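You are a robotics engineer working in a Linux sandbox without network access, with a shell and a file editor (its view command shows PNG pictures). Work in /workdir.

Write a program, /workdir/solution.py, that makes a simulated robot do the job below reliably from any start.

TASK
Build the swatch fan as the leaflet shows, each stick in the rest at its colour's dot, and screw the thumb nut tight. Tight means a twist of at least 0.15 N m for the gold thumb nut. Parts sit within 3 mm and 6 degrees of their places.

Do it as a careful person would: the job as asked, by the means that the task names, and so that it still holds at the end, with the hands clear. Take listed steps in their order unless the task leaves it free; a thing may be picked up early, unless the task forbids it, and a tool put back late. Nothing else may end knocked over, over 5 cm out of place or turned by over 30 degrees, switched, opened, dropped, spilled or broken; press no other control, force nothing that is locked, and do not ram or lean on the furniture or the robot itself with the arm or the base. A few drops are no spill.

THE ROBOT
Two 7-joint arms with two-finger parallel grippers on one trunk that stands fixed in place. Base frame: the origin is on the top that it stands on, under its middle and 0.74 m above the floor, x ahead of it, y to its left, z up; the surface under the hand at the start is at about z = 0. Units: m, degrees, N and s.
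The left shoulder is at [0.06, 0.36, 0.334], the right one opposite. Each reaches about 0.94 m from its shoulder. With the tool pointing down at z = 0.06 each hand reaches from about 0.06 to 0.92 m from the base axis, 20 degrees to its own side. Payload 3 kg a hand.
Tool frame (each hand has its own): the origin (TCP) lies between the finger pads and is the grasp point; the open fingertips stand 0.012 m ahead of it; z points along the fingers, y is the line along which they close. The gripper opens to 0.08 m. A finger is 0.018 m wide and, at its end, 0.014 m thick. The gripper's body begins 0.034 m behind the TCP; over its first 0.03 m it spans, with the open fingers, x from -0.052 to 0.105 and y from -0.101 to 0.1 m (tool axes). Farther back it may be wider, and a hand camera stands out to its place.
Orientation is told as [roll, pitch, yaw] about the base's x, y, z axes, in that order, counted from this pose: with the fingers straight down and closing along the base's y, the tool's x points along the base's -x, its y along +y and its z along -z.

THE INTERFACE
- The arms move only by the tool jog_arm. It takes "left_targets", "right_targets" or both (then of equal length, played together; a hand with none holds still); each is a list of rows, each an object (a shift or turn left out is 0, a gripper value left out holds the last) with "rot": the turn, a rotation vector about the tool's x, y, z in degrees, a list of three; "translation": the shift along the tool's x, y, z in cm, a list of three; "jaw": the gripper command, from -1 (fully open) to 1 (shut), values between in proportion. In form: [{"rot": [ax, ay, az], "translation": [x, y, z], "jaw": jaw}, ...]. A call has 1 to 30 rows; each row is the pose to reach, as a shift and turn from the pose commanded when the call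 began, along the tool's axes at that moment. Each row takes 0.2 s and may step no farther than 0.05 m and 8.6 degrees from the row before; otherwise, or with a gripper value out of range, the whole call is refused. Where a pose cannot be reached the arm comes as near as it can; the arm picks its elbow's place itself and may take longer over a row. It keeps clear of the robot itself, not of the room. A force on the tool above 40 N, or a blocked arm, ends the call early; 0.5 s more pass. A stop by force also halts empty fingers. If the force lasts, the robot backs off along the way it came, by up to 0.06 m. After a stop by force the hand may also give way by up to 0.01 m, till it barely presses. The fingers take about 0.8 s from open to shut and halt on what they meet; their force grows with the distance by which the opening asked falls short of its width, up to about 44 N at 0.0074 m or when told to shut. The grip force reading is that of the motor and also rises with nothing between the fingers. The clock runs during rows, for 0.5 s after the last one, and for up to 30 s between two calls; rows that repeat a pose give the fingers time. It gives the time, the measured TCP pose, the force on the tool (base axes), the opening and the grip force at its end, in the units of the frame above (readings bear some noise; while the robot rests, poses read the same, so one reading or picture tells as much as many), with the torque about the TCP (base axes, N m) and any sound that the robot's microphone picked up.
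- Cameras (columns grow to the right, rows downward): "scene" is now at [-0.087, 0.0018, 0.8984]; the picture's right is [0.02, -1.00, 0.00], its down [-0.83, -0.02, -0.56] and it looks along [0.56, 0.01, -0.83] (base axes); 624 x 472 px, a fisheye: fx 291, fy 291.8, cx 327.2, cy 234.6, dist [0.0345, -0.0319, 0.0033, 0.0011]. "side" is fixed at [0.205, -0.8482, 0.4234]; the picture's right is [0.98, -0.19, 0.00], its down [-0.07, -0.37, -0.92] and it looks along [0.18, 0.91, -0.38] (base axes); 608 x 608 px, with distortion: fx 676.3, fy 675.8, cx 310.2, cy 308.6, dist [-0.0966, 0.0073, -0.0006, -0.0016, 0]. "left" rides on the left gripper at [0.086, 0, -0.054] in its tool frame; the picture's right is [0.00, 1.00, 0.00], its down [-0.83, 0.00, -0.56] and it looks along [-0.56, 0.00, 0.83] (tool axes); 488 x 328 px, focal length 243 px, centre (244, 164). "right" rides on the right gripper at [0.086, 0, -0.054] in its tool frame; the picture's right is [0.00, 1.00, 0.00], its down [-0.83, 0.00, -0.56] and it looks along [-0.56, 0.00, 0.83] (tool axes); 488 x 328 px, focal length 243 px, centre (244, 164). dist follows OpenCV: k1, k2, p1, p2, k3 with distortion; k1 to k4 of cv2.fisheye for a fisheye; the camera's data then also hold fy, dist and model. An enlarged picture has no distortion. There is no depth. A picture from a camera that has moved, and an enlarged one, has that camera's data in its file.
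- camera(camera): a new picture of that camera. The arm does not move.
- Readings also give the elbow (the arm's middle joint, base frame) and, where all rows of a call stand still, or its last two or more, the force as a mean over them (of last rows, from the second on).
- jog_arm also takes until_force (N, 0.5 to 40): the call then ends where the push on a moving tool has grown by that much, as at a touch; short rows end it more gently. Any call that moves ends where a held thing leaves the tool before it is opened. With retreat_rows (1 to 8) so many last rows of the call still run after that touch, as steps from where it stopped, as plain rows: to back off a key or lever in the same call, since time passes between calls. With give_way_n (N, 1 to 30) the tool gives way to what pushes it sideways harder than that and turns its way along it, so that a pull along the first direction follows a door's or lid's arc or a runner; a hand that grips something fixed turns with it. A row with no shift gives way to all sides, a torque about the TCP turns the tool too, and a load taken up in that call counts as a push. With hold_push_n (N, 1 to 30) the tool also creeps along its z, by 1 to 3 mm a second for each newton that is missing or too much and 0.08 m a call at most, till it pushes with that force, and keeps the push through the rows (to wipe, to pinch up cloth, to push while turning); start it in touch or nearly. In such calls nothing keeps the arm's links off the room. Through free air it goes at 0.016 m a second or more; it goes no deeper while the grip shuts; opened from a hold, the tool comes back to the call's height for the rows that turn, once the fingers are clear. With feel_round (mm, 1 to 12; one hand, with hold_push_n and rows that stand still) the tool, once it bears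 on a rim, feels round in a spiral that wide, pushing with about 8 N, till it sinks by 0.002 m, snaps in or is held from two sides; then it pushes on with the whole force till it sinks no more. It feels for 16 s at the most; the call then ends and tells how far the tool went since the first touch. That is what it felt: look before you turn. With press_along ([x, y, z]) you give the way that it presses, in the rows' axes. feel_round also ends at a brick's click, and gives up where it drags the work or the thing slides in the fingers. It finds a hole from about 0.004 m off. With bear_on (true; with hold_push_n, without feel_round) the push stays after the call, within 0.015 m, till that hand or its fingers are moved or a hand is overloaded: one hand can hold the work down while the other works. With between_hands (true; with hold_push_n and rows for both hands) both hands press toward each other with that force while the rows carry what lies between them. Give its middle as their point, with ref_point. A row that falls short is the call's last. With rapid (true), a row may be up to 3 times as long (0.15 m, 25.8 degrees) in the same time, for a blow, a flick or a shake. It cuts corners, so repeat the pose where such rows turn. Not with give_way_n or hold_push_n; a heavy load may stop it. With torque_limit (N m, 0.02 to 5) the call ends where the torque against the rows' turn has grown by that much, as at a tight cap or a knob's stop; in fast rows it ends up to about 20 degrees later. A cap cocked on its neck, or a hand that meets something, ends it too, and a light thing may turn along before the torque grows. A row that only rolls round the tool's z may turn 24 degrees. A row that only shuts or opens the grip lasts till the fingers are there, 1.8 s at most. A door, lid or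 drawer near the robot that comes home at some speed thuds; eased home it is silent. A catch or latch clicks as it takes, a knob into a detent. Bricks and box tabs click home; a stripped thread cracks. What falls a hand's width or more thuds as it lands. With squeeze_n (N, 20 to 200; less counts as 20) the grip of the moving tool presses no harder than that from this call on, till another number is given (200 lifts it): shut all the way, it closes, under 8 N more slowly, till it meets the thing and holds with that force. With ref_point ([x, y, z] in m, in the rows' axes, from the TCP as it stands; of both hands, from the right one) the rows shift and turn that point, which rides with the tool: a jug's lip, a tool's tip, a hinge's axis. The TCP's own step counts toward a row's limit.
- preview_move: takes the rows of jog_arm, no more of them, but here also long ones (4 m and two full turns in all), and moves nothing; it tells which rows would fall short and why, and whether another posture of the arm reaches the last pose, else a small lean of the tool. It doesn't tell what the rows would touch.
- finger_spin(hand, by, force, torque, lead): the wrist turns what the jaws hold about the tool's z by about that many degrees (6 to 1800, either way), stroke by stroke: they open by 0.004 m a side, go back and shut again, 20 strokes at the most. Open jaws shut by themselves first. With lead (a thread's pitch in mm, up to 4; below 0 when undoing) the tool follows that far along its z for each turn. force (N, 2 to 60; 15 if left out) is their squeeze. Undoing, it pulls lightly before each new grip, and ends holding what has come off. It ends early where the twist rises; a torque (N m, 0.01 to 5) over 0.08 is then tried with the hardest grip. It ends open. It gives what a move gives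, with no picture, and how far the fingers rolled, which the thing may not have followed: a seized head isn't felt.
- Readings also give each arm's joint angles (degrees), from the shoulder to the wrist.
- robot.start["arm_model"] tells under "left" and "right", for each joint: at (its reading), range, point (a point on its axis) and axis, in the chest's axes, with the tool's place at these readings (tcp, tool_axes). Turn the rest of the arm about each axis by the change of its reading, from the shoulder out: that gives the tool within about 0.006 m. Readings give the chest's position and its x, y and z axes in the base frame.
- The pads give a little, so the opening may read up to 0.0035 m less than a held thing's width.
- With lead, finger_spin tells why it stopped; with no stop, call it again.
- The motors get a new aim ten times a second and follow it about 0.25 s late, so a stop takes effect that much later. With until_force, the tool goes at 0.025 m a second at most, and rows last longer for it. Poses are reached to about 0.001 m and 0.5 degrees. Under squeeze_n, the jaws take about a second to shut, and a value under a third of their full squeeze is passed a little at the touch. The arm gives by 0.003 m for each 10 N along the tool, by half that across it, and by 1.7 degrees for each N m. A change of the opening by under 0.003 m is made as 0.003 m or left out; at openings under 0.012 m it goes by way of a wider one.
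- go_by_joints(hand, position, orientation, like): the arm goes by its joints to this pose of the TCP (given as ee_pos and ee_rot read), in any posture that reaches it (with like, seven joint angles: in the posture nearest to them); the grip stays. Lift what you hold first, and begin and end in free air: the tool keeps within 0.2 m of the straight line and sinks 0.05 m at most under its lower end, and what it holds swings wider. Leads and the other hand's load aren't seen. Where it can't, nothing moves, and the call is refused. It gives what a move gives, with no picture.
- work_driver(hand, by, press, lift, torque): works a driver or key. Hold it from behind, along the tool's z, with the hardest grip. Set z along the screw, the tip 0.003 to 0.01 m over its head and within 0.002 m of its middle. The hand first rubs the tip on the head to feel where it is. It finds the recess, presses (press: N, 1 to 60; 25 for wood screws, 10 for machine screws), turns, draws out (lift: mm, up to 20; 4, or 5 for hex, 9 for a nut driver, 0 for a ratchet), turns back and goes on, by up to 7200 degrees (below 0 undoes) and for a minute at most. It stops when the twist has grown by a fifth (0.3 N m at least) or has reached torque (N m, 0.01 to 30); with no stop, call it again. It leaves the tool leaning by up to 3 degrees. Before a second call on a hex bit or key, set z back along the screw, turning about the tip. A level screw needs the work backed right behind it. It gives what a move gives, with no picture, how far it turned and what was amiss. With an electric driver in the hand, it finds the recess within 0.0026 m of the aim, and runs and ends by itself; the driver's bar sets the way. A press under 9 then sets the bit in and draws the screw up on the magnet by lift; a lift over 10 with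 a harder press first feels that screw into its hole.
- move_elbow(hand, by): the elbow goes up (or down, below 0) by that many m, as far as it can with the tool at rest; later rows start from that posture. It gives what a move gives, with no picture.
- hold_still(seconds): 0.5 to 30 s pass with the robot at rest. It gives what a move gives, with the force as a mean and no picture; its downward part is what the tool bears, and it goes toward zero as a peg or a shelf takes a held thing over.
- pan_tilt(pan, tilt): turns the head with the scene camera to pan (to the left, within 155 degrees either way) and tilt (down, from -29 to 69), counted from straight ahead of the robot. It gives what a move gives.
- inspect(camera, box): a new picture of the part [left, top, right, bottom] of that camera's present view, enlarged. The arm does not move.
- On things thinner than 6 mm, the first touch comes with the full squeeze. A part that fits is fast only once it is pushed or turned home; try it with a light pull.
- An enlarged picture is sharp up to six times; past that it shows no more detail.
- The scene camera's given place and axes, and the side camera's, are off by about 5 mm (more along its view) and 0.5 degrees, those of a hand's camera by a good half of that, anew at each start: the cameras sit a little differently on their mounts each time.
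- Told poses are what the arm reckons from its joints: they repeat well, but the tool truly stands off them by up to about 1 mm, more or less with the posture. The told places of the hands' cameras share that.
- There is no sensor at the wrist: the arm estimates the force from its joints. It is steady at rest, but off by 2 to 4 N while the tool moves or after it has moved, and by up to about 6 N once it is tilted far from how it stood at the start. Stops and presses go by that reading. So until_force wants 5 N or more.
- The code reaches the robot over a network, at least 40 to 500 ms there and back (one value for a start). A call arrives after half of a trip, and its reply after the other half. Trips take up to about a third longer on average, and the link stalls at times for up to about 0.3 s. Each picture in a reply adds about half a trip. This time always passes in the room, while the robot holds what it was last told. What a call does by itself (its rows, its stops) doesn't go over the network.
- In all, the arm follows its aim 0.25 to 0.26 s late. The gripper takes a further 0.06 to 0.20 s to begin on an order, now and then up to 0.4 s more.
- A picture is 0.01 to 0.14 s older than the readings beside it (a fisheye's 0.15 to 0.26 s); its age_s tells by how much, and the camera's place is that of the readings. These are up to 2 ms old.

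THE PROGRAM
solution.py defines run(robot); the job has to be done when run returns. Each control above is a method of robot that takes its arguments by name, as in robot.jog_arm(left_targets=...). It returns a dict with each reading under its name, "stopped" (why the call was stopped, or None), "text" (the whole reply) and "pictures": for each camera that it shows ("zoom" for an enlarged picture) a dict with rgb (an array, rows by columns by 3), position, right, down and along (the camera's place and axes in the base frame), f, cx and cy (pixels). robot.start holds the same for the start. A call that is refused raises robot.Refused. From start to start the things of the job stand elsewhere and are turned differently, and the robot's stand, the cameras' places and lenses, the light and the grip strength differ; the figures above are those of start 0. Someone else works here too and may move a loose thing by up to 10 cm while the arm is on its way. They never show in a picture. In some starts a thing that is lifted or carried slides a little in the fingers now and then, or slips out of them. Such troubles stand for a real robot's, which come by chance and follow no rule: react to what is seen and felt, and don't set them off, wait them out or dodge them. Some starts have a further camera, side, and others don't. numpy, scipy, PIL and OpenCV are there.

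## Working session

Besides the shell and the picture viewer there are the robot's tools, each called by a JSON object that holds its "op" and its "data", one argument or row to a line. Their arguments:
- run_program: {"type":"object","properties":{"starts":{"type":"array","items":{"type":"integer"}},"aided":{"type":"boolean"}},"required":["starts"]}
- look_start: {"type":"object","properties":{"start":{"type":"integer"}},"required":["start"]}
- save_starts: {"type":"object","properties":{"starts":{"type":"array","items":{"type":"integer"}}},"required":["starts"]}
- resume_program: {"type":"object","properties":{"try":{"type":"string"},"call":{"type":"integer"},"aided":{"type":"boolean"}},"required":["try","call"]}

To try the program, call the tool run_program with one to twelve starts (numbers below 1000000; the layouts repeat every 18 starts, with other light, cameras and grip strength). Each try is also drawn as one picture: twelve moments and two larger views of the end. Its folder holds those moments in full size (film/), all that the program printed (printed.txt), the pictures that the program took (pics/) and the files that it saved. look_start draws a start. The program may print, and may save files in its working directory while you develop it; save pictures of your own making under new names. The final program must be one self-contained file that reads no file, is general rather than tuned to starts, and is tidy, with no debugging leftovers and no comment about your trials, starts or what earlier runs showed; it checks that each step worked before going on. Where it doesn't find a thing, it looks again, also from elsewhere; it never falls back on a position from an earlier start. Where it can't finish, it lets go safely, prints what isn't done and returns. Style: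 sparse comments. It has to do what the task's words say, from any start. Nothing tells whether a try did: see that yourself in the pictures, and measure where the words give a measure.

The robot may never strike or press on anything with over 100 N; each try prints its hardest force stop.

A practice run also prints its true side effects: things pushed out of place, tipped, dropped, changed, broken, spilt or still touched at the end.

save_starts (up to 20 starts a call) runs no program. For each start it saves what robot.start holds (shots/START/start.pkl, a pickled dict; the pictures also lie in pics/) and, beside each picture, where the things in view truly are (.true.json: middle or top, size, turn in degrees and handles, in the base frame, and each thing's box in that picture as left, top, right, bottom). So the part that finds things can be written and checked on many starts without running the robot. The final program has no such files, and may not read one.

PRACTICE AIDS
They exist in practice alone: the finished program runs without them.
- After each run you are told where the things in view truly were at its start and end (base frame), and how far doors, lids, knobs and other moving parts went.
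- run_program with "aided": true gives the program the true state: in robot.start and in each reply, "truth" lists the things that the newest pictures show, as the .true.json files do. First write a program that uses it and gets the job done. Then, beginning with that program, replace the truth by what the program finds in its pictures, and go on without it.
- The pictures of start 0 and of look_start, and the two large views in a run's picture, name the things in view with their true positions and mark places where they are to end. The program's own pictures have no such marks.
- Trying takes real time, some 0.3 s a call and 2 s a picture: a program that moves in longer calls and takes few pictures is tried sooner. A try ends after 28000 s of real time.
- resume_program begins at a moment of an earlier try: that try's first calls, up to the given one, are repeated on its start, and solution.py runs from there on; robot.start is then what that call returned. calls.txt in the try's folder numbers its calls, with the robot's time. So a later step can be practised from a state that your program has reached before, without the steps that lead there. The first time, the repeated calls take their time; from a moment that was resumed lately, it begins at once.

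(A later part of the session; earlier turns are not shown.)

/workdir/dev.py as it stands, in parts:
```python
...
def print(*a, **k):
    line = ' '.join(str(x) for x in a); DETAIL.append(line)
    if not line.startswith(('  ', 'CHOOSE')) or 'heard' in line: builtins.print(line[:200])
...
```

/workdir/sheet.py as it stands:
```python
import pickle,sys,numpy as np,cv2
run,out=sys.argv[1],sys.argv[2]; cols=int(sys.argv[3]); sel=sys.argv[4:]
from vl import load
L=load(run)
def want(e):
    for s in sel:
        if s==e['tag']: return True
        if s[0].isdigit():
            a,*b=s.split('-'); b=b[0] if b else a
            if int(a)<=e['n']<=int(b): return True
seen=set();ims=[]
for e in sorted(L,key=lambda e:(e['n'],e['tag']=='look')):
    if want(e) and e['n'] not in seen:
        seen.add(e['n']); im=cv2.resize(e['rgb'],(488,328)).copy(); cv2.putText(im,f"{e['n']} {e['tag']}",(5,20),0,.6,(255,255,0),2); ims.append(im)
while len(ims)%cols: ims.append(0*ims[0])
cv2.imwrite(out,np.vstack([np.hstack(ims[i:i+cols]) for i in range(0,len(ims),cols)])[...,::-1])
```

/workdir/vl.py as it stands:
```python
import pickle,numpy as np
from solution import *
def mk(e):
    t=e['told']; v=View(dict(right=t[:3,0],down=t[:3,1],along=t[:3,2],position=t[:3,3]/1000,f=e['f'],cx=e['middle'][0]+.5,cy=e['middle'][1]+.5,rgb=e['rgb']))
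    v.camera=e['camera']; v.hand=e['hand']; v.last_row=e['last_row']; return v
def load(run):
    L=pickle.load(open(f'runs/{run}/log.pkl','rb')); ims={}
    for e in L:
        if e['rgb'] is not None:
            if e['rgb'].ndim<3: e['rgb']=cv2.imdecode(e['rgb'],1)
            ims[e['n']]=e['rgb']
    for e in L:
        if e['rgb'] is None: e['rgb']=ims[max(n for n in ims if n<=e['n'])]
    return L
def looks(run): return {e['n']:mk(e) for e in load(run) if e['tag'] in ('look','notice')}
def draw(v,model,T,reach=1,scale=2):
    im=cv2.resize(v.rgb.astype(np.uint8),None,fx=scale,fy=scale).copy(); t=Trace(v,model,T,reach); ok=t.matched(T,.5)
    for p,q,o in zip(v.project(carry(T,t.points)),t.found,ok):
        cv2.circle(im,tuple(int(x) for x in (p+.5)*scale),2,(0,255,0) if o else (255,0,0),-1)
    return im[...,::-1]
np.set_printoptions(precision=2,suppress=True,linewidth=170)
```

View /workdir/a.png

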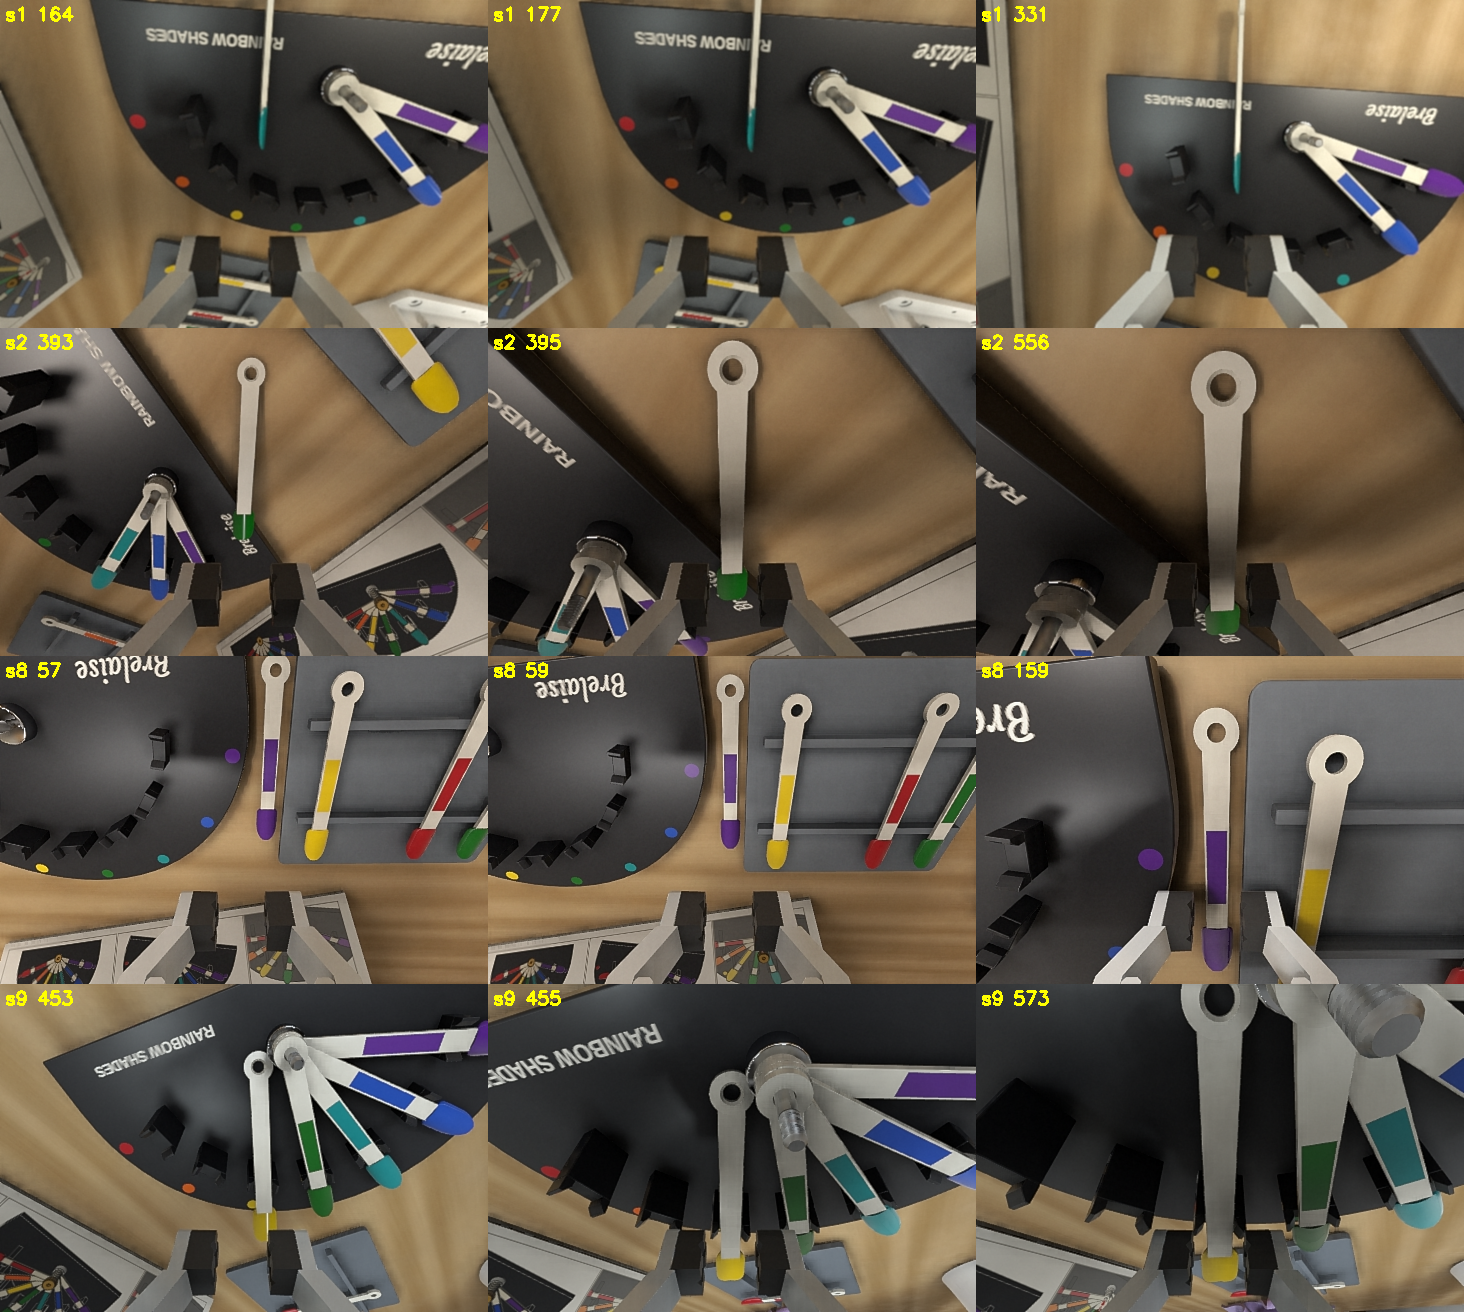

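View /workdir/b.png

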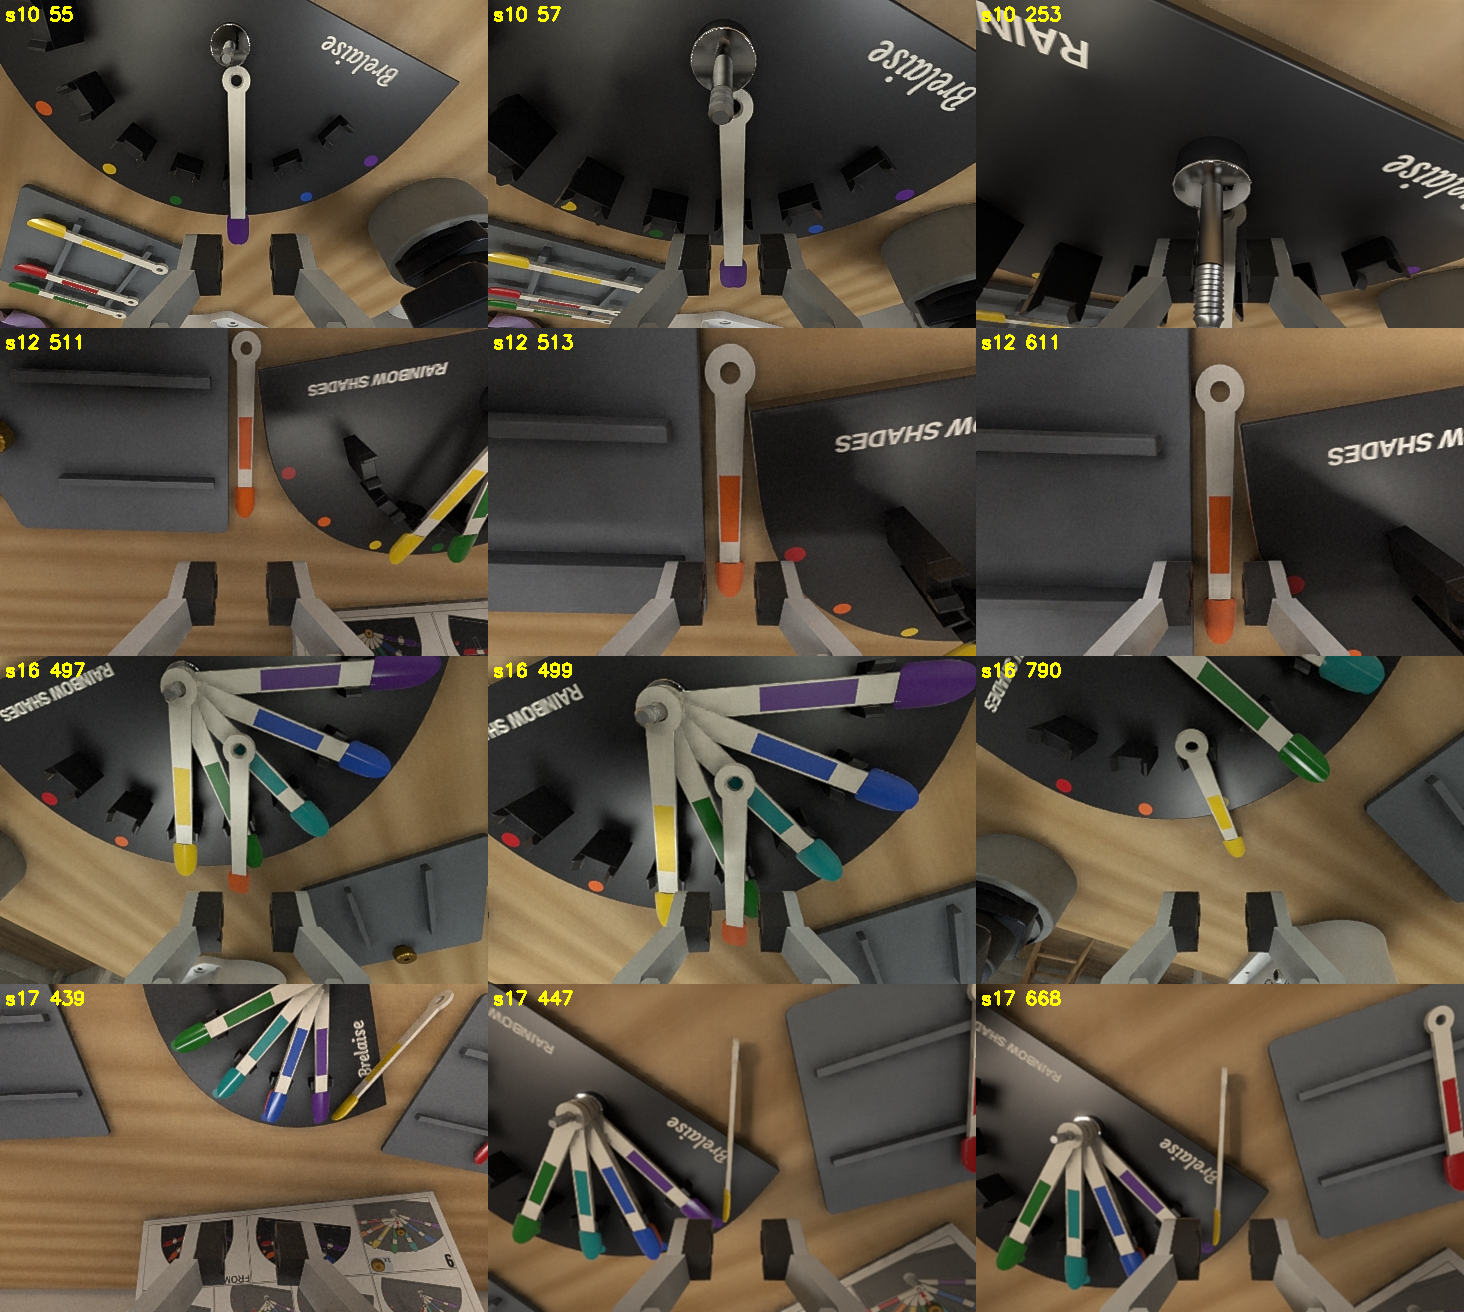

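```bash
cd /workdir && grep -h -B3 -A1 "40 N\|above 40\|blocked\|too high\|force on the tool was" runs/026_start1[0267]/detail.txt | grep -v "TEXT\|TEST\|notice\|let go" | cut -c1-230 | head -60; echo; sed -n '/TEST DROP blue/,/TEST DROP teal/p' runs/026_start17/detail.txt | grep -v notice | cut -c1-200
```

```text
CHOOSE purple left 84/0 {'l45/0': 8.5, 'l45/12': 10.0, 'l45/22': 13.3, 'l84/0': 9.0, 'l84/12': 13.5, 'l84/22': 19.6, 'l24/0': 9.5, 'l24/12': 11.0, 'l24/22': 12.6, 'l24/30': 17.0, 'r45/0': 9.4, 'r45/12': 10.0, 'r45/22': 11.4, 'r45/
   stick 128 [ 226.51  -22.77   16.15  122.27  -12.78 -179.84]
   stick 130 [ 226.22  -22.01   15.2   122.23  -12.47 -179.83]
  # 131 jog_arm left 290.6 [0.1834, 0.0451, 0.0496] [0.1, -12.5, 122.1]  F [-0.4, -1.2, 1.2] 0.0195 0.1 stopped in row 11 (left hand): the force on the tool passed its limit at 40 N (the readings are from after the stop); the comm
   stick 132 [224.67 -19.67  15.78 122.24 -11.42 179.83]
--
CHOOSE purple left 70/0 {}
   stick 192 [ 224.56  -19.93   19.06  122.05   -7.97 -179.17]
   stick 194 [ 224.95  -19.7    16.54  122.3   -10.65 -179.53]
  # 195 jog_arm left 442.3 [0.1892, 0.0369, 0.0489] [0.2, -9.8, 122.3]  F [0.0, 0.6, 1.1] 0.0195 0.1 stopped in row 9 (left hand): the force on the tool passed its limit at 40 N (the readings are from after the stop); the commande
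   stick 196 [ 224.92  -19.75   15.86  122.34  -11.27 -179.15]
--
CHOOSE teal right 70/0 {'l70/0': 0.0, 'l70/12': 2.3, 'l70/22': 4.3, 'l70/30': 5.7, 'l45/0': 8.5, 'l45/12': 10.2, 'l45/22': 11.8, 'l45/30': 13.0, 'l84/0': 9.0, 'l84/12': 10.7, 'l84/22': 12.2, 'l84/30': 13.4, 'l24/0': 9.5, 'l24/12':
   stick 206 [ 235.13 -117.8    19.9    19.67    2.04   -0.49]
  # 207 jog_arm right 317.3 [0.3014, -0.0947, 0.0597] [0.1, 0.0, 19.9]  F [2.9, 1.1, -1.1] 0.0198 0.0 stopped in row 4 (right hand): the force on the tool passed its limit at 40 N (the readings are from after the stop); the comman
teal stick: the right hand did not get to its goal
CHOOSE teal left 70/0 {'l70/0': 0.0, 'l70/12': 2.3, 'l70/22': 4.3, 'l70/30': 5.7, 'l45/0': 8.5, 'l45/12': 10.2, 'l45/22': 11.8, 'l45/30': 13.0, 'l84/0': 9.0, 'l84/12': 10.7, 'l84/22': 12.2, 'l84/30': 13.4, 'l24/0': 9.5, 'l24/12': 
   stick 217 [ 235.19 -117.86   18.68   19.6     1.51   -0.42]
  # 218 jog_arm left 337.7 [0.3005, -0.0933, 0.0598] [0.1, 0.3, 19.5]  F [-0.2, -1.0, 1.0] 0.02 0.1 stopped in row 4 (left hand): the force on the tool passed its limit at 40 N (the readings are from after the stop); the commanded
teal stick: the left hand did not get to its goal
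CHOOSE teal right 70/0 {'l70/0': 0.0, 'l70/12': 2.3, 'l70/22': 4.3, 'l70/30': 5.7, 'l45/0': 8.5, 'l45/12': 10.2, 'l45/22': 11.8, 'l45/30': 13.0, 'l84/0': 9.0, 'l84/12': 10.7, 'l84/22': 12.2, 'l84/30': 13.4, 'l24/0': 9.5, 'l24/12':
   stick 227 [ 234.95 -117.58   19.48   19.55    2.11   -0.48]
  # 228 jog_arm right 358.1 [0.3005, -0.0942, 0.0597] [0.1, 0.1, 19.6]  F [1.8, 0.0, 1.3] 0.0198 0.0 stopped in row 4 (right hand): the force on the tool passed its limit at 40 N (the readings are from after the stop); the command
teal stick: the right hand did not get to its goal
--
   held 293 [70.98  0.03  6.7   0.08 11.77] eye [-0.16 -0.19 55.17]
   held 295 [71.    0.03  6.7   0.07 11.91] eye [-0.49 -0.3  33.41]
   in_seat 295 True [-0.57  0.03  0.41 -0.57 -0.11  0.7 ]
  # 296 jog_arm left 461.1 [0.301, 0.0342, 0.0405] [0.0, 11.8, 33.9]  F [-0.6, 0.6, 0.0] 0.018 0.1 stopped in row 1 (left hand): the force on the tool passed its limit at 40 N (the readings are from after the stop); the commanded 
   in_seat 299 True [-0.56  0.29  0.76 -0.57 -0.04 -0.55]
--
   stick 486 [ 217.53 -193.73   20.17   -1.55    0.3    -1.11]
   stick 488 [ 217.37 -193.73   19.45   -1.57   -0.01   -0.47]
   pinch 490 10.1 34.8
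--
  # POSTURE 63 left [ 43.  -0.   0. 159.  -0.  21.  38.] [ 70.  -0. -27. 159.  -1.  21.  38.]
   stick 64 [276.87 105.29   4.53  -5.07   1.36   0.05]
   stick 66 [276.84 105.5    2.7   -5.06   0.35  -0.1 ]
  # 67 jog_arm left 106.7 [0.3472, 0.0994, 0.0122] [0.0, 0.0, -4.9]  F [-1.0, 0.3, 1.8] 0.0196 0.0 stopped in row 12 (left hand): the force on the tool passed its limit at 40 N (the readings are from after the stop); the commanded
   stick 68 [276.78 105.35   2.57  -5.06  -0.08  -0.14]
--
   stick 101 [ 246.97 -285.45   20.09   -7.26    0.59   -0.16]
   stick 103 [ 247.04 -285.39   19.75   -7.28    0.17    0.13]
   pinch 105 9.9 44.3
--
   stick 390 [288.63 151.59  20.06   8.54   0.48   0.1 ]
   stick 392 [288.49 151.63  19.48   8.52   0.14   0.03]
   pinch 394 9.9 44.0
--
   stick 517 [ 269.18  -51.54   48.74 -124.37   12.28 -173.72]
   pinch 519 9.5 44.6
orange stick: the other hand did not get hold of the stick
--
CHOOSE green left 70/0 {}
   stick 329 [291.32 187.85  14.61 -49.22   6.62   0.28]
   stick 331 [291.13 188.15  12.77 -49.2    5.27   0.25]
  # 332 jog_arm left 525.0 [0.337, 0.1354, 0.0272] [-0.1, 5.8, -49.1]  F [2.2, -1.0, -0.3] 0.0199 0.0 stopped in row 8 (left hand): the force on the tool passed its limit at 40 N (the readings are from after the stop); the command
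   stick 333 [291.24 188.38  12.52 -49.15   5.03  -0.27]
--
CHOOSE green left 45/0 {}

TEST DROP blue call 112 0.14 [ 220. -199.  111.   -0.]
blue stick: let go for the test
CHOOSE blue left 70/0 {'l70/0': 0.0, 'l70/12': 1.7, 'l70/22': 3.2, 'l70/30': 4.3, 'l45/0': 8.5, 'l45/12': 10.1, 'l45/22': 11.5, 'l45/30': 12.6, 'l84/0': 9.0, 'l84/12': 10.6, 'l84/22': 12.0, 'l84/30': 
   stick 130 [ 218.21 -191.8    24.21   -0.02    0.57   -6.04]
   stick 132 [ 217.72 -191.94   23.54   -0.19   -0.09   -4.  ]
   stick 134 [ 217.76 -191.88   23.16   -0.21   -0.47   -2.89]
   pinch 136 10.3 23.1
   held 137 [70.01 -0.04  7.01  0.14  0.21] eye [  11.12 -246.16   63.43]
   held 141 [70.06  0.07  6.96  0.18  0.03] eye [ -0.07  -0.47 107.96]
   stand 141 [206.16  54.13  -0.21 -65.51]
   held 143 [69.96  0.05  7.02  0.11 -0.04] eye [ 3.77 14.82 70.67]
   stand 143 [205.74  54.33  -0.19 -65.49]
   tip 144 [-0.2  0.   0. ] 0.7
   held 147 [69.97  0.03  7.01  0.05  0.07] eye [ 0.19 -0.72 64.35]
   held 150 [69.99  0.05  7.01  0.04  0.02] eye [-0.42  0.75 64.25]
   held 153 [69.99  0.04  7.01  0.01  0.02] eye [-0.02  0.21 63.84]
   centred 153 True
   held 155 [70.04  0.03  6.97 -0.02  0.01] eye [ 0.11 -0.3  55.49]
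  # 156 jog_arm left 242.0 [0.2729, 0.0357, 0.0405] [0.0, 0.1, -15.6]  F [0.0, -1.8, 0.6] 0.0103 23.4 stopped in row 17 (left hand): the force on the tool changed by as much as was asked; the commande
  # 157 jog_arm left 243.3 [0.273, 0.0362, 0.0405] [0.0, 0.1, -15.6]  F [0.1, -1.3, 0.9] 0.0103 23.0 stopped in row 4 (left hand): the force on the tool changed by as much as was asked; the commanded 
   held 158 [70.17  0.02  6.89 -0.09 -0.01] eye [-0.34  0.17 34.  ]
   in_seat 158 False [-0.37  0.08  4.   -0.37  0.03  3.8 ]
blue stick: the stick did not go down into its rest
  # 164 jog_arm left 259.4 [0.2904, -0.2348, 0.0305] [-0.1, -0.1, 2.1]  F [1.4, -0.1, 0.8] 0.0103 22.4 stopped in row 17 (left hand): the force on the tool changed by as much as was asked; the command
put back 166
CHOOSE blue left 70/12 {'l70/0': 0.0, 'l70/12': 0.5, 'l70/22': 1.0, 'l70/30': 1.3, 'r70/12': 10.2, 'r70/22': 3.5, 'r70/30': 1.7}
   stick 169 [ 220.65 -237.97   26.38    2.11    2.34   -0.81]
   stick 171 [ 220.5  -237.94   25.03    2.04    1.12   -0.52]
   stick 173 [ 220.23 -238.01   23.44    2.05   -0.05    0.17]
   pinch 175 10.4 22.7
   held 176 [70.32 -0.06  6.88  0.11 11.7 ] eye [  14.65 -292.26   63.75]
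   held 180 [70.33  0.1   6.8   0.2  11.47] eye [ -0.02   0.23 108.73]
   stand 180 [206.11  54.2   -0.2  -65.49]
   held 182 [70.34  0.08  6.8   0.22 11.65] eye [ 4.38 15.96 70.1 ]
   stand 182 [206.07  54.06  -0.31 -65.49]
   tip 183 [-0.3  0.   0. ] 0.75
   held 186 [70.3   0.03  6.81  0.08 11.47] eye [ 0.08 -0.03 64.32]
   centred 186 True
   held 188 [70.33  0.06  6.77  0.11 11.35] eye [ 0.02  0.08 55.6 ]
  # 189 jog_arm left 295.9 [0.2737, 0.0358, 0.0402] [0.1, 11.6, -15.4]  F [0.7, -0.1, 1.3] 0.0104 22.5 stopped in row 18 (left hand): the force on the tool changed by as much as was asked; the command
  # 190 jog_arm left 297.3 [0.2738, 0.0357, 0.0402] [0.1, 11.5, -15.4]  F [1.0, 0.2, 0.3] 0.0104 23.2 stopped in row 3 (left hand): the force on the tool changed by as much as was asked; the commanded
   held 191 [70.37  0.08  6.74  0.1  11.38] eye [ 0.08 -0.29 33.7 ]
   in_seat 191 True [ 0.16 -0.25  3.7   0.16 -0.28  3.5 ]
   in_seat 195 True [ 0.15 -0.36  5.25  0.13 -0.64  3.35]
CHOOSE teal left 70/0 {'l70/0': 0.0, 'l70/12': 0.4, 'l70/22': 0.8, 'l70/30': 1.1, 'r70/22': 6.7, 'r70/30': 3.3}
   stick 200 [ 221.85 -280.05   22.71    2.69    2.33   -8.28]
   stick 202 [ 221.68 -279.62   20.92    2.42    1.01   -6.02]
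   stick 204 [ 221.62 -279.73   19.99    2.37    0.4    -3.15]
   pinch 206 10.3 22.8
TEST DROP teal call 209 0.24 [ 222. -206.  110.   -8.]
```

```bash
cd /workdir && python3 sheet.py 026_start17 a.png 4 120-165
```

```text
(no output)
```

View /workdir/a.png

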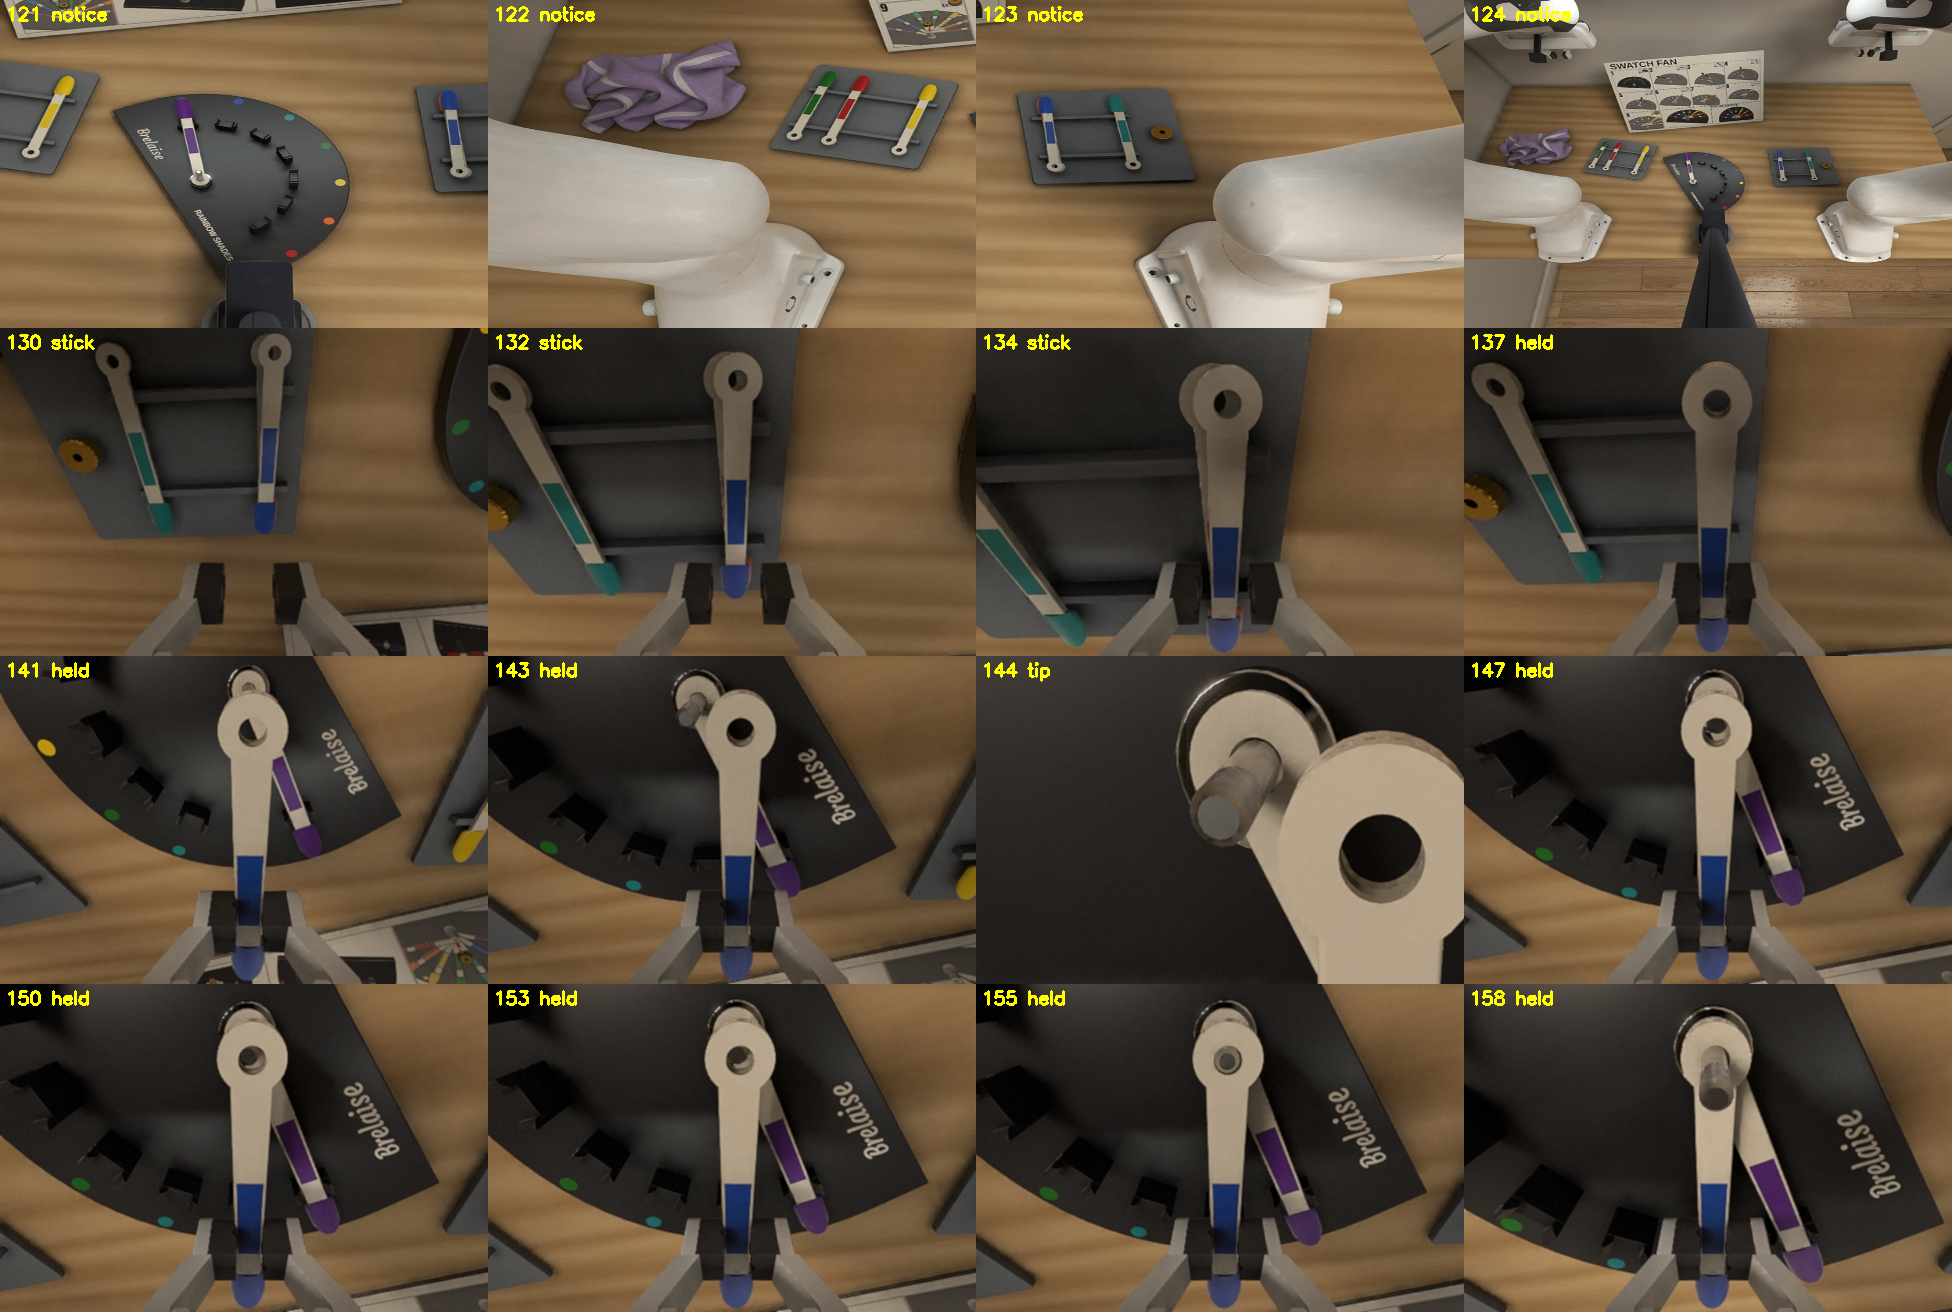

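```bash
cd /workdir && for s in 2:green 9:yellow 10:purple 16:orange 17:green 16:green; do echo "== $s"; sed -n "/TEST DROP ${s#*:}/,/put back/p" runs/026_start${s%:*}/detail.txt | grep -v "notice\|TEXT\|POSTURE" | sed 's/ {.*//; s/stopped in row/row/; s/(\(left\|right\) hand): the force on the tool//; s/; the command.*//' | cut -c1-150 | head -27; done; python3 - <<'E'
import json
T=json.load(open('/workdir/shots/2/pics/000_scene.true.json')); T=T if isinstance(T,list) else T.get('things',T)
for t in T: print({k:v for k,v in t.items() if k!='box'})
E
```

```text
== 2:green
TEST DROP green call 377 0.77 [287.  91. 105. -86.]
green stick: let go for the test
CHOOSE green left 70/0
   stick 393 [262.54  94.14   2.49 -53.44  -5.12 178.56]
   stick 395 [262.57  94.3    1.3  -53.55  -6.82 177.67]
  # 396 jog_arm left 660.7 [0.3049, 0.0394, 0.0271] [-0.1, -6.5, -53.6]  F [0.3, -0.8, 0.3] 0.02 0.2 row 9  changed by as much as was asked
   stick 397 [262.59  94.38   0.82 -53.58  -7.23 178.  ]
green stick: the fingers did not get round the green stick
CHOOSE green left 84/0
   stick 401 [261.56  96.05   0.38 -53.56  -8.41 177.71]
   stick 403 [262.61  94.28   1.02 -53.5   -6.88 178.36]
  # 404 jog_arm left 674.6 [0.3115, 0.0286, 0.0274] [0.1, -7.0, -53.7]  F [-1.4, 1.4, 0.5] 0.02 0.0 row 11  changed by as much as was asked
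   stick 405 [262.75  94.17   0.35 -53.45  -7.17 178.72]
green stick: the fingers did not get round the green stick
CHOOSE green left 45/0
   stick 409 [262.54  94.45   1.3  -53.42  -6.3  178.11]
   stick 411 [262.47  94.47   1.13 -53.43  -7.14 177.53]
green stick: the green is not where it was
CHOOSE green left 24/0
   stick 428 [ 260.6    96.31    6.44  -53.14   -4.71 -177.86]
   stick 430 [261.93  95.12   1.3  -53.36  -7.15 179.71]
green stick: the green is not where it was
CHOOSE green left 70/0
   stick 447 [262.39  94.39   2.89 -53.27  -4.98 178.96]
   stick 449 [262.41  94.52   1.09 -53.41  -6.74 178.26]
  # 450 jog_arm left 762.3 [0.3039, 0.0395, 0.0272] [0.0, -6.2, -53.2]  F [-0.1, 0.3, 1.1] 0.02 0.1 row 9  changed by as much as was asked
   stick 451 [262.45  94.4    0.59 -53.4   -7.21 178.51]
== 9:yellow
TEST DROP yellow call 437 0.89 [218.  12. 111.  46.]
yellow stick: let go for the test
CHOOSE yellow right 45/0
   stick 453 [233.6  -12.26  18.86  61.98 -12.04 176.82]
   stick 455 [233.45 -12.43  17.13  61.84 -13.97 177.23]
  # 456 jog_arm right 746.0 [0.2535, 0.0245, 0.0494] [0.3, -13.3, 61.9]  F [0.5, 0.4, 0.8] 0.0202 0.1 row 9  changed by as much as was asked
   stick 457 [233.2  -12.36  16.67  61.83 -14.37 177.59]
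yellow stick: the fingers did not get round the yellow stick
CHOOSE yellow right 84/0
   stick 461 [232.85 -13.47  15.77  61.8  -15.37 177.9 ]
   stick 463 [232.69 -13.85  15.82  61.86 -15.23 176.96]
  # 464 jog_arm right 757.5 [0.27, 0.0548, 0.0551] [0.0, -15.3, 61.9]  F [0.5, -0.7, -0.3] 0.0199 0.5 row 11  changed by as much as was asked
   stick 465 [233.59 -11.66  16.34  61.85 -14.3  178.11]
yellow stick: the fingers did not get round the yellow stick
CHOOSE yellow right 70/0
   stick 469 [233.44 -12.06  18.27  61.8  -12.44 178.53]
   stick 471 [233.65 -11.82  16.92  61.78 -13.71 178.17]
  # 472 jog_arm right 768.5 [0.2653, 0.0462, 0.0527] [0.0, -13.1, 61.8]  F [0.4, -1.2, 0.6] 0.0199 0.1 row 9  changed by as much as was asked
   stick 473 [233.6  -11.75  16.32  61.86 -14.38 178.78]
yellow stick: the fingers did not get round the yellow stick
CHOOSE yellow right 24/0
   stick 477 [233.55 -12.82  17.65  61.9  -13.45 178.16]
   stick 479 [232.72 -13.67  17.21  61.88 -14.25 177.8 ]
  # 480 jog_arm right 779.5 [0.2432, 0.0054, 0.0497] [-0.1, -13.6, 61.7]  F [0.3, 0.3, 0.4] 0.0199 0.0 row 7  changed by as much as was asked
   stick 481 [232.93 -13.27  16.69  61.84 -14.61 178.26]
yellow stick: the fingers did not get round the yellow stick
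CHOOSE yellow right 70/12
== 10:purple
TEST DROP purple call 39 0.75 [239. -12. 111. 131.]
purple stick: let go for the test
CHOOSE purple right 45/0
   stick 55 [ 225.2   -22.11   18.75  122.29   -9.17 -179.5 ]
purple stick: the purple is not where it was
CHOOSE purple left 45/0
   stand 71 [235.43 -34.37   3.49  99.43]
   stand 73 [237.94 -32.9    3.38  99.49]
   stand 75 [236.13 -34.54   2.53  99.55]
   stand 78 [236.67 -37.11   2.55  99.48]
   calib [-0.01 -0.56  3.5   0.07 -0.01 -0.17] [238.04 -35.48   0.    99.42] 0.20918573344232097
   offset left [-0.09 -0.67  0.  ] [-86.19   0.06  53.4 ]
   stick 83 [ 224.73  -20.59   19.06  122.09   -8.86 -178.19]
purple stick: the purple is not where it was
CHOOSE purple right 84/0
purple stick: the purple is not where it was
CHOOSE purple right 70/0
   stick 113 [ 224.84  -21.88   18.63  122.25   -8.41 -178.43]
   stick 115 [ 225.19  -21.82   16.67  122.45  -10.58 -178.72]
  # 116 jog_arm right 255.9 [0.1893, 0.0343, 0.0482] [0.0, -9.8, 122.5]  F [0.1, -0.7, 2.5] 0.0201 0.0 row 9  changed by as much as was asked
   stick 117 [ 224.88  -21.81   16.24  122.4   -11.23 -179.72]
purple stick: the fingers did not get round the purple stick
CHOOSE purple left 84/0
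   stick 128 [ 226.51  -22.77   16.15  122.27  -12.78 -179.84]
   stick 130 [ 226.22  -22.01   15.2   122.23  -12.47 -179.83]
  # 131 jog_arm left 290.6 [0.1834, 0.0451, 0.0496] [0.1, -12.5, 122.1]  F [-0.4, -1.2, 1.2] 0.0195 0.1 row 11  passed its limit at 40 N (the readings
   stick 132 [224.67 -19.67  15.78 122.24 -11.42 179.83]
== 16:orange
TEST DROP orange call 481 0.71 [ 260.  -47.  111. -113.]
orange stick: let go for the test
CHOOSE orange left 45/0
   stick 497 [ 269.95  -50.18   41.43 -124.14    4.62 -177.84]
   stick 499 [ 269.76  -50.34   40.9  -124.12    4.65 -174.78]
  # 500 jog_arm left 798.8 [0.2448, -0.0882, 0.0513] [0.2, 4.6, -124.4]  F [-1.2, -1.0, 0.8] 0.02 0.0 row 11  changed by as much as was asked
   stick 501 [ 269.92  -49.93   41.04 -124.13    4.32 -172.67]
orange stick: the fingers did not get round the orange stick
CHOOSE orange left 84/0
   stick 505 [ 269.24  -50.72   41.09 -124.05    5.63 -172.68]
   stick 507 [ 269.4   -50.62   40.81 -123.98    5.01 -170.52]
  # 508 jog_arm left 810.4 [0.2225, -0.1201, 0.0459] [-0.1, 5.0, -124.0]  F [-0.8, 1.3, 0.9] 0.02 0.2 row 11  changed by as much as was asked
   stick 509 [ 268.98  -51.06   47.33 -123.86   11.12 -170.95]
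orange stick: the fingers did not get round the orange stick
CHOOSE orange left 70/0
   stick 513 [ 269.24  -50.32   42.88 -123.59    6.27 -172.97]
   stick 515 [ 269.23  -50.21   40.92 -123.62    4.84 -171.67]
  # 516 jog_arm left 822.4 [0.2303, -0.1084, 0.0466] [0.1, 4.8, -123.5]  F [-1.1, -0.7, 1.4] 0.02 0.0 row 12  changed by as much as was asked
   stick 517 [ 269.18  -51.54   48.74 -124.37   12.28 -173.72]
   pinch 519 9.5 44.6
orange stick: the other hand did not get hold of the stick
  # 567 go_by_joints REFUSED it found no way there; nothing moved
  # SHORT 568 right [340.   238.07 306.88   0.78  -0.54  -0.21] [339.35 296.56 280.7    0.6   -0.6   -0.1 ] [65.  32.3  2.8 80.1 -2.3 67.5 67.6]
  # 583 go_by_joints REFUSED it found no way there; nothing moved
  # SHORT 584 left [ 340.   -240.06  307.47   -0.88   -0.46    0.34] [ 339.69 -299.4   280.3    -0.6     0.      0.2 ] [64.8 33.2  2.9 78.6 -1.8 68.4 
  # 602 go_by_joints REFUSED it found no way there; nothing moved
  # SHORT 603 right [340.   241.1  306.93  91.43   0.56  -0.91] [339.65 297.46 281.   117.6    0.6   -0.7 ] [ 65.8  32.5   1.8  79.7  -2.1  67.7 -49.5
== 17:green
TEST DROP green call 269 0.56 [286. 182. 108. -43.]
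green stick: let go for the test
CHOOSE green left 70/0
   stick 285 [291.31 188.24  13.36 -49.11   5.96  -5.51]
   stick 287 [291.07 188.31  12.73 -49.21   5.27  -4.65]
  # 288 jog_arm left 448.7 [0.3371, 0.1358, 0.0269] [-0.2, 5.8, -49.3]  F [-0.8, -1.4, 1.8] 0.0199 0.0 row 7  changed by as much as was asked
   stick 289 [291.15 188.39  12.51 -49.16   5.01  -3.04]
green stick: the fingers did not get round the green stick
CHOOSE green left 84/0
   stick 293 [291.68 188.04  14.6  -49.23   6.8   -4.93]
   stick 295 [291.16 188.02  12.81 -49.21   5.51  -4.46]
  # 296 jog_arm left 461.3 [0.3471, 0.1244, 0.0269] [0.0, 6.1, -49.3]  F [0.6, -2.2, 1.2] 0.0199 0.0 row 7  changed by as much as was asked
   stick 297 [291.16 188.22  12.31 -49.17   5.01  -3.06]
green stick: the fingers did not get round the green stick
CHOOSE green right 45/0
   stick 307 [291.93 188.42  12.08 -49.09   5.13  -2.21]
   stick 309 [291.8  188.38  11.97 -49.11   4.89  -2.43]
  # 310 jog_arm right 487.5 [0.3221, 0.1546, 0.0271] [-0.3, 5.0, -49.2]  F [1.7, -1.6, 2.8] 0.0201 0.3 row 9  changed by as much as was asked
   stick 311 [291.58 188.38  11.83 -49.04   4.73  -0.82]
green stick: the fingers did not get round the green stick
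CHOOSE green right 24/0
   stick 315 [292.33 188.13  11.13 -49.12   4.75  -1.16]
   stick 317 [291.75 188.2   11.71 -49.06   4.65  -0.41]
  # 318 jog_arm right 501.2 [0.3082, 0.1698, 0.0211] [0.1, 4.7, -49.1]  F [2.0, -0.3, 3.5] 0.0199 0.1 row 11  changed by as much as was asked
   stick 319 [291.52 188.59  11.72 -49.05   4.63  -0.69]
green stick: the fingers did not get round the green stick
CHOOSE green left 70/0
== 16:green
TEST DROP green call 230 0.35 [279. 204. 107. -31.]
green stick: let go for the test
CHOOSE green left 70/12
   stick 246 [274.81 199.    20.18 -30.79  -2.13  -4.6 ]
   stick 248 [274.77 198.93  19.06 -30.89  -2.86  -7.29]
  # 249 jog_arm left 376.9 [0.3357, 0.1634, 0.0332] [-0.2, 11.9, -30.6]  F [-1.8, 0.9, 2.5] 0.02 0.0 row 11  changed by as much as was asked
   stick 250 [275.24 199.44  18.72 -31.36  -3.09  -4.95]
green stick: the fingers did not get round the green stick
CHOOSE green right 45/0
   stick 260 [276.25 200.46  19.9  -32.39  -2.45  -6.09]
   stick 262 [276.16 200.46  19.2  -32.38  -3.01  -5.12]
  # 263 jog_arm right 401.8 [0.3149, 0.1768, 0.0321] [-0.2, 0.1, -32.2]  F [-0.3, -1.1, 1.1] 0.02 0.0 row 11  changed by as much as was asked
   stick 264 [275.97 200.64  19.03 -32.39  -3.19  -3.33]
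green stick: the fingers did not get round the green stick
CHOOSE green right 84/0
   stick 268 [276.53 200.42  19.67 -32.41  -2.29  -7.93]
   stick 270 [276.27 200.52  19.1  -32.42  -2.9   -6.64]
  # 271 jog_arm right 414.7 [0.3473, 0.1556, 0.0325] [-0.2, 0.1, -32.2]  F [-0.1, -2.3, 1.7] 0.02 0.0 row 11  changed by as much as was asked
   stick 272 [276.66 200.86  18.72 -32.47  -3.2   -4.93]
green stick: the fingers did not get round the green stick
CHOOSE green right 24/0
   stick 276 [277.57 200.13  18.68 -32.8   -3.08  -4.67]
   stick 278 [276.69 200.68  19.21 -32.76  -3.14  -4.95]
  # 279 jog_arm right 428.0 [0.2976, 0.1876, 0.0294] [-0.1, 0.1, -32.7]  F [1.2, -0.3, 1.2] 0.02 0.0 row 11  changed by as much as was asked
   stick 280 [276.64 200.79  18.81 -32.8   -3.29  -4.74]
green stick: the fingers did not get round the green stick
CHOOSE green left 70/0
{'name': 'swatch stand', 'centre': [0.237, -0.049, 0.028], 'size': [0.284, 0.178, 0.057], 'yaw': 158.0, 'tilt': 0, 'foot_top_z': [0.0, 0.057]}
{'name': 'purple display stick', 'centre': [0.297, 0.199, 0.019], 'size': [0.017, 0.136, 0.004], 'yaw': -90.0, 'tilt': 0, 'foot_top_z': [0.017, 0.021]}
{'name': 'blue display stick', 'centre': [0.309, -0.289, 0.019], 'size': [0.017, 0.136, 0.004], 'yaw': -90.0, 'tilt': 0, 'foot_top_z': [0.017, 0.021]}
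{'name': 'teal display stick', 'centre': [0.309, -0.331, 0.019], 'size': [0.017, 0.136, 0.004], 'yaw': -90.0, 'tilt': 0, 'foot_top_z': [0.017, 0.021]}
{'name': 'green display stick', 'centre': [0.297, 0.283, 0.019], 'size': [0.017, 0.136, 0.004], 'yaw': -90.0, 'tilt': 0, 'foot_top_z': [0.017, 0.021]}
{'name': 'yellow display stick', 'centre': [0.298, 0.157, 0.019], 'size': [0.017, 0.136, 0.004], 'yaw': -90.0, 'tilt': 0, 'foot_top_z': [0.017, 0.021]}
{'name': 'orange display stick', 'centre': [0.309, -0.247, 0.019], 'size': [0.017, 0.136, 0.004], 'yaw': -90.0, 'tilt': 0, 'foot_top_z': [0.017, 0.021]}
{'name': 'red display stick', 'centre': [0.297, 0.241, 0.019], 'size': [0.017, 0.136, 0.004], 'yaw': -90.0, 'tilt': 0, 'foot_top_z': [0.017, 0.021]}
{'name': 'gold thumb nut', 'centre': [0.305, -0.373, 0.015], 'size': [0.025, 0.025, 0.014], 'yaw': 90.0, 'tilt': 0, 'foot_top_z': [0.008, 0.022]}
{'name': 'swatch fan leaflet', 'centre': [0.53, 0.014, 0.133], 'size': [0.42, 0.193, 0.265], 'yaw': -86.0, 'tilt': 0, 'foot_top_z': [0.0, 0.265]}
{'name': 'parts board', 'centre': [0.31, -0.31, 0.009], 'size': [0.18, 0.17, 0.017], 'yaw': -90.0, 'tilt': 0, 'foot_top_z': [0.0, 0.017]}
```

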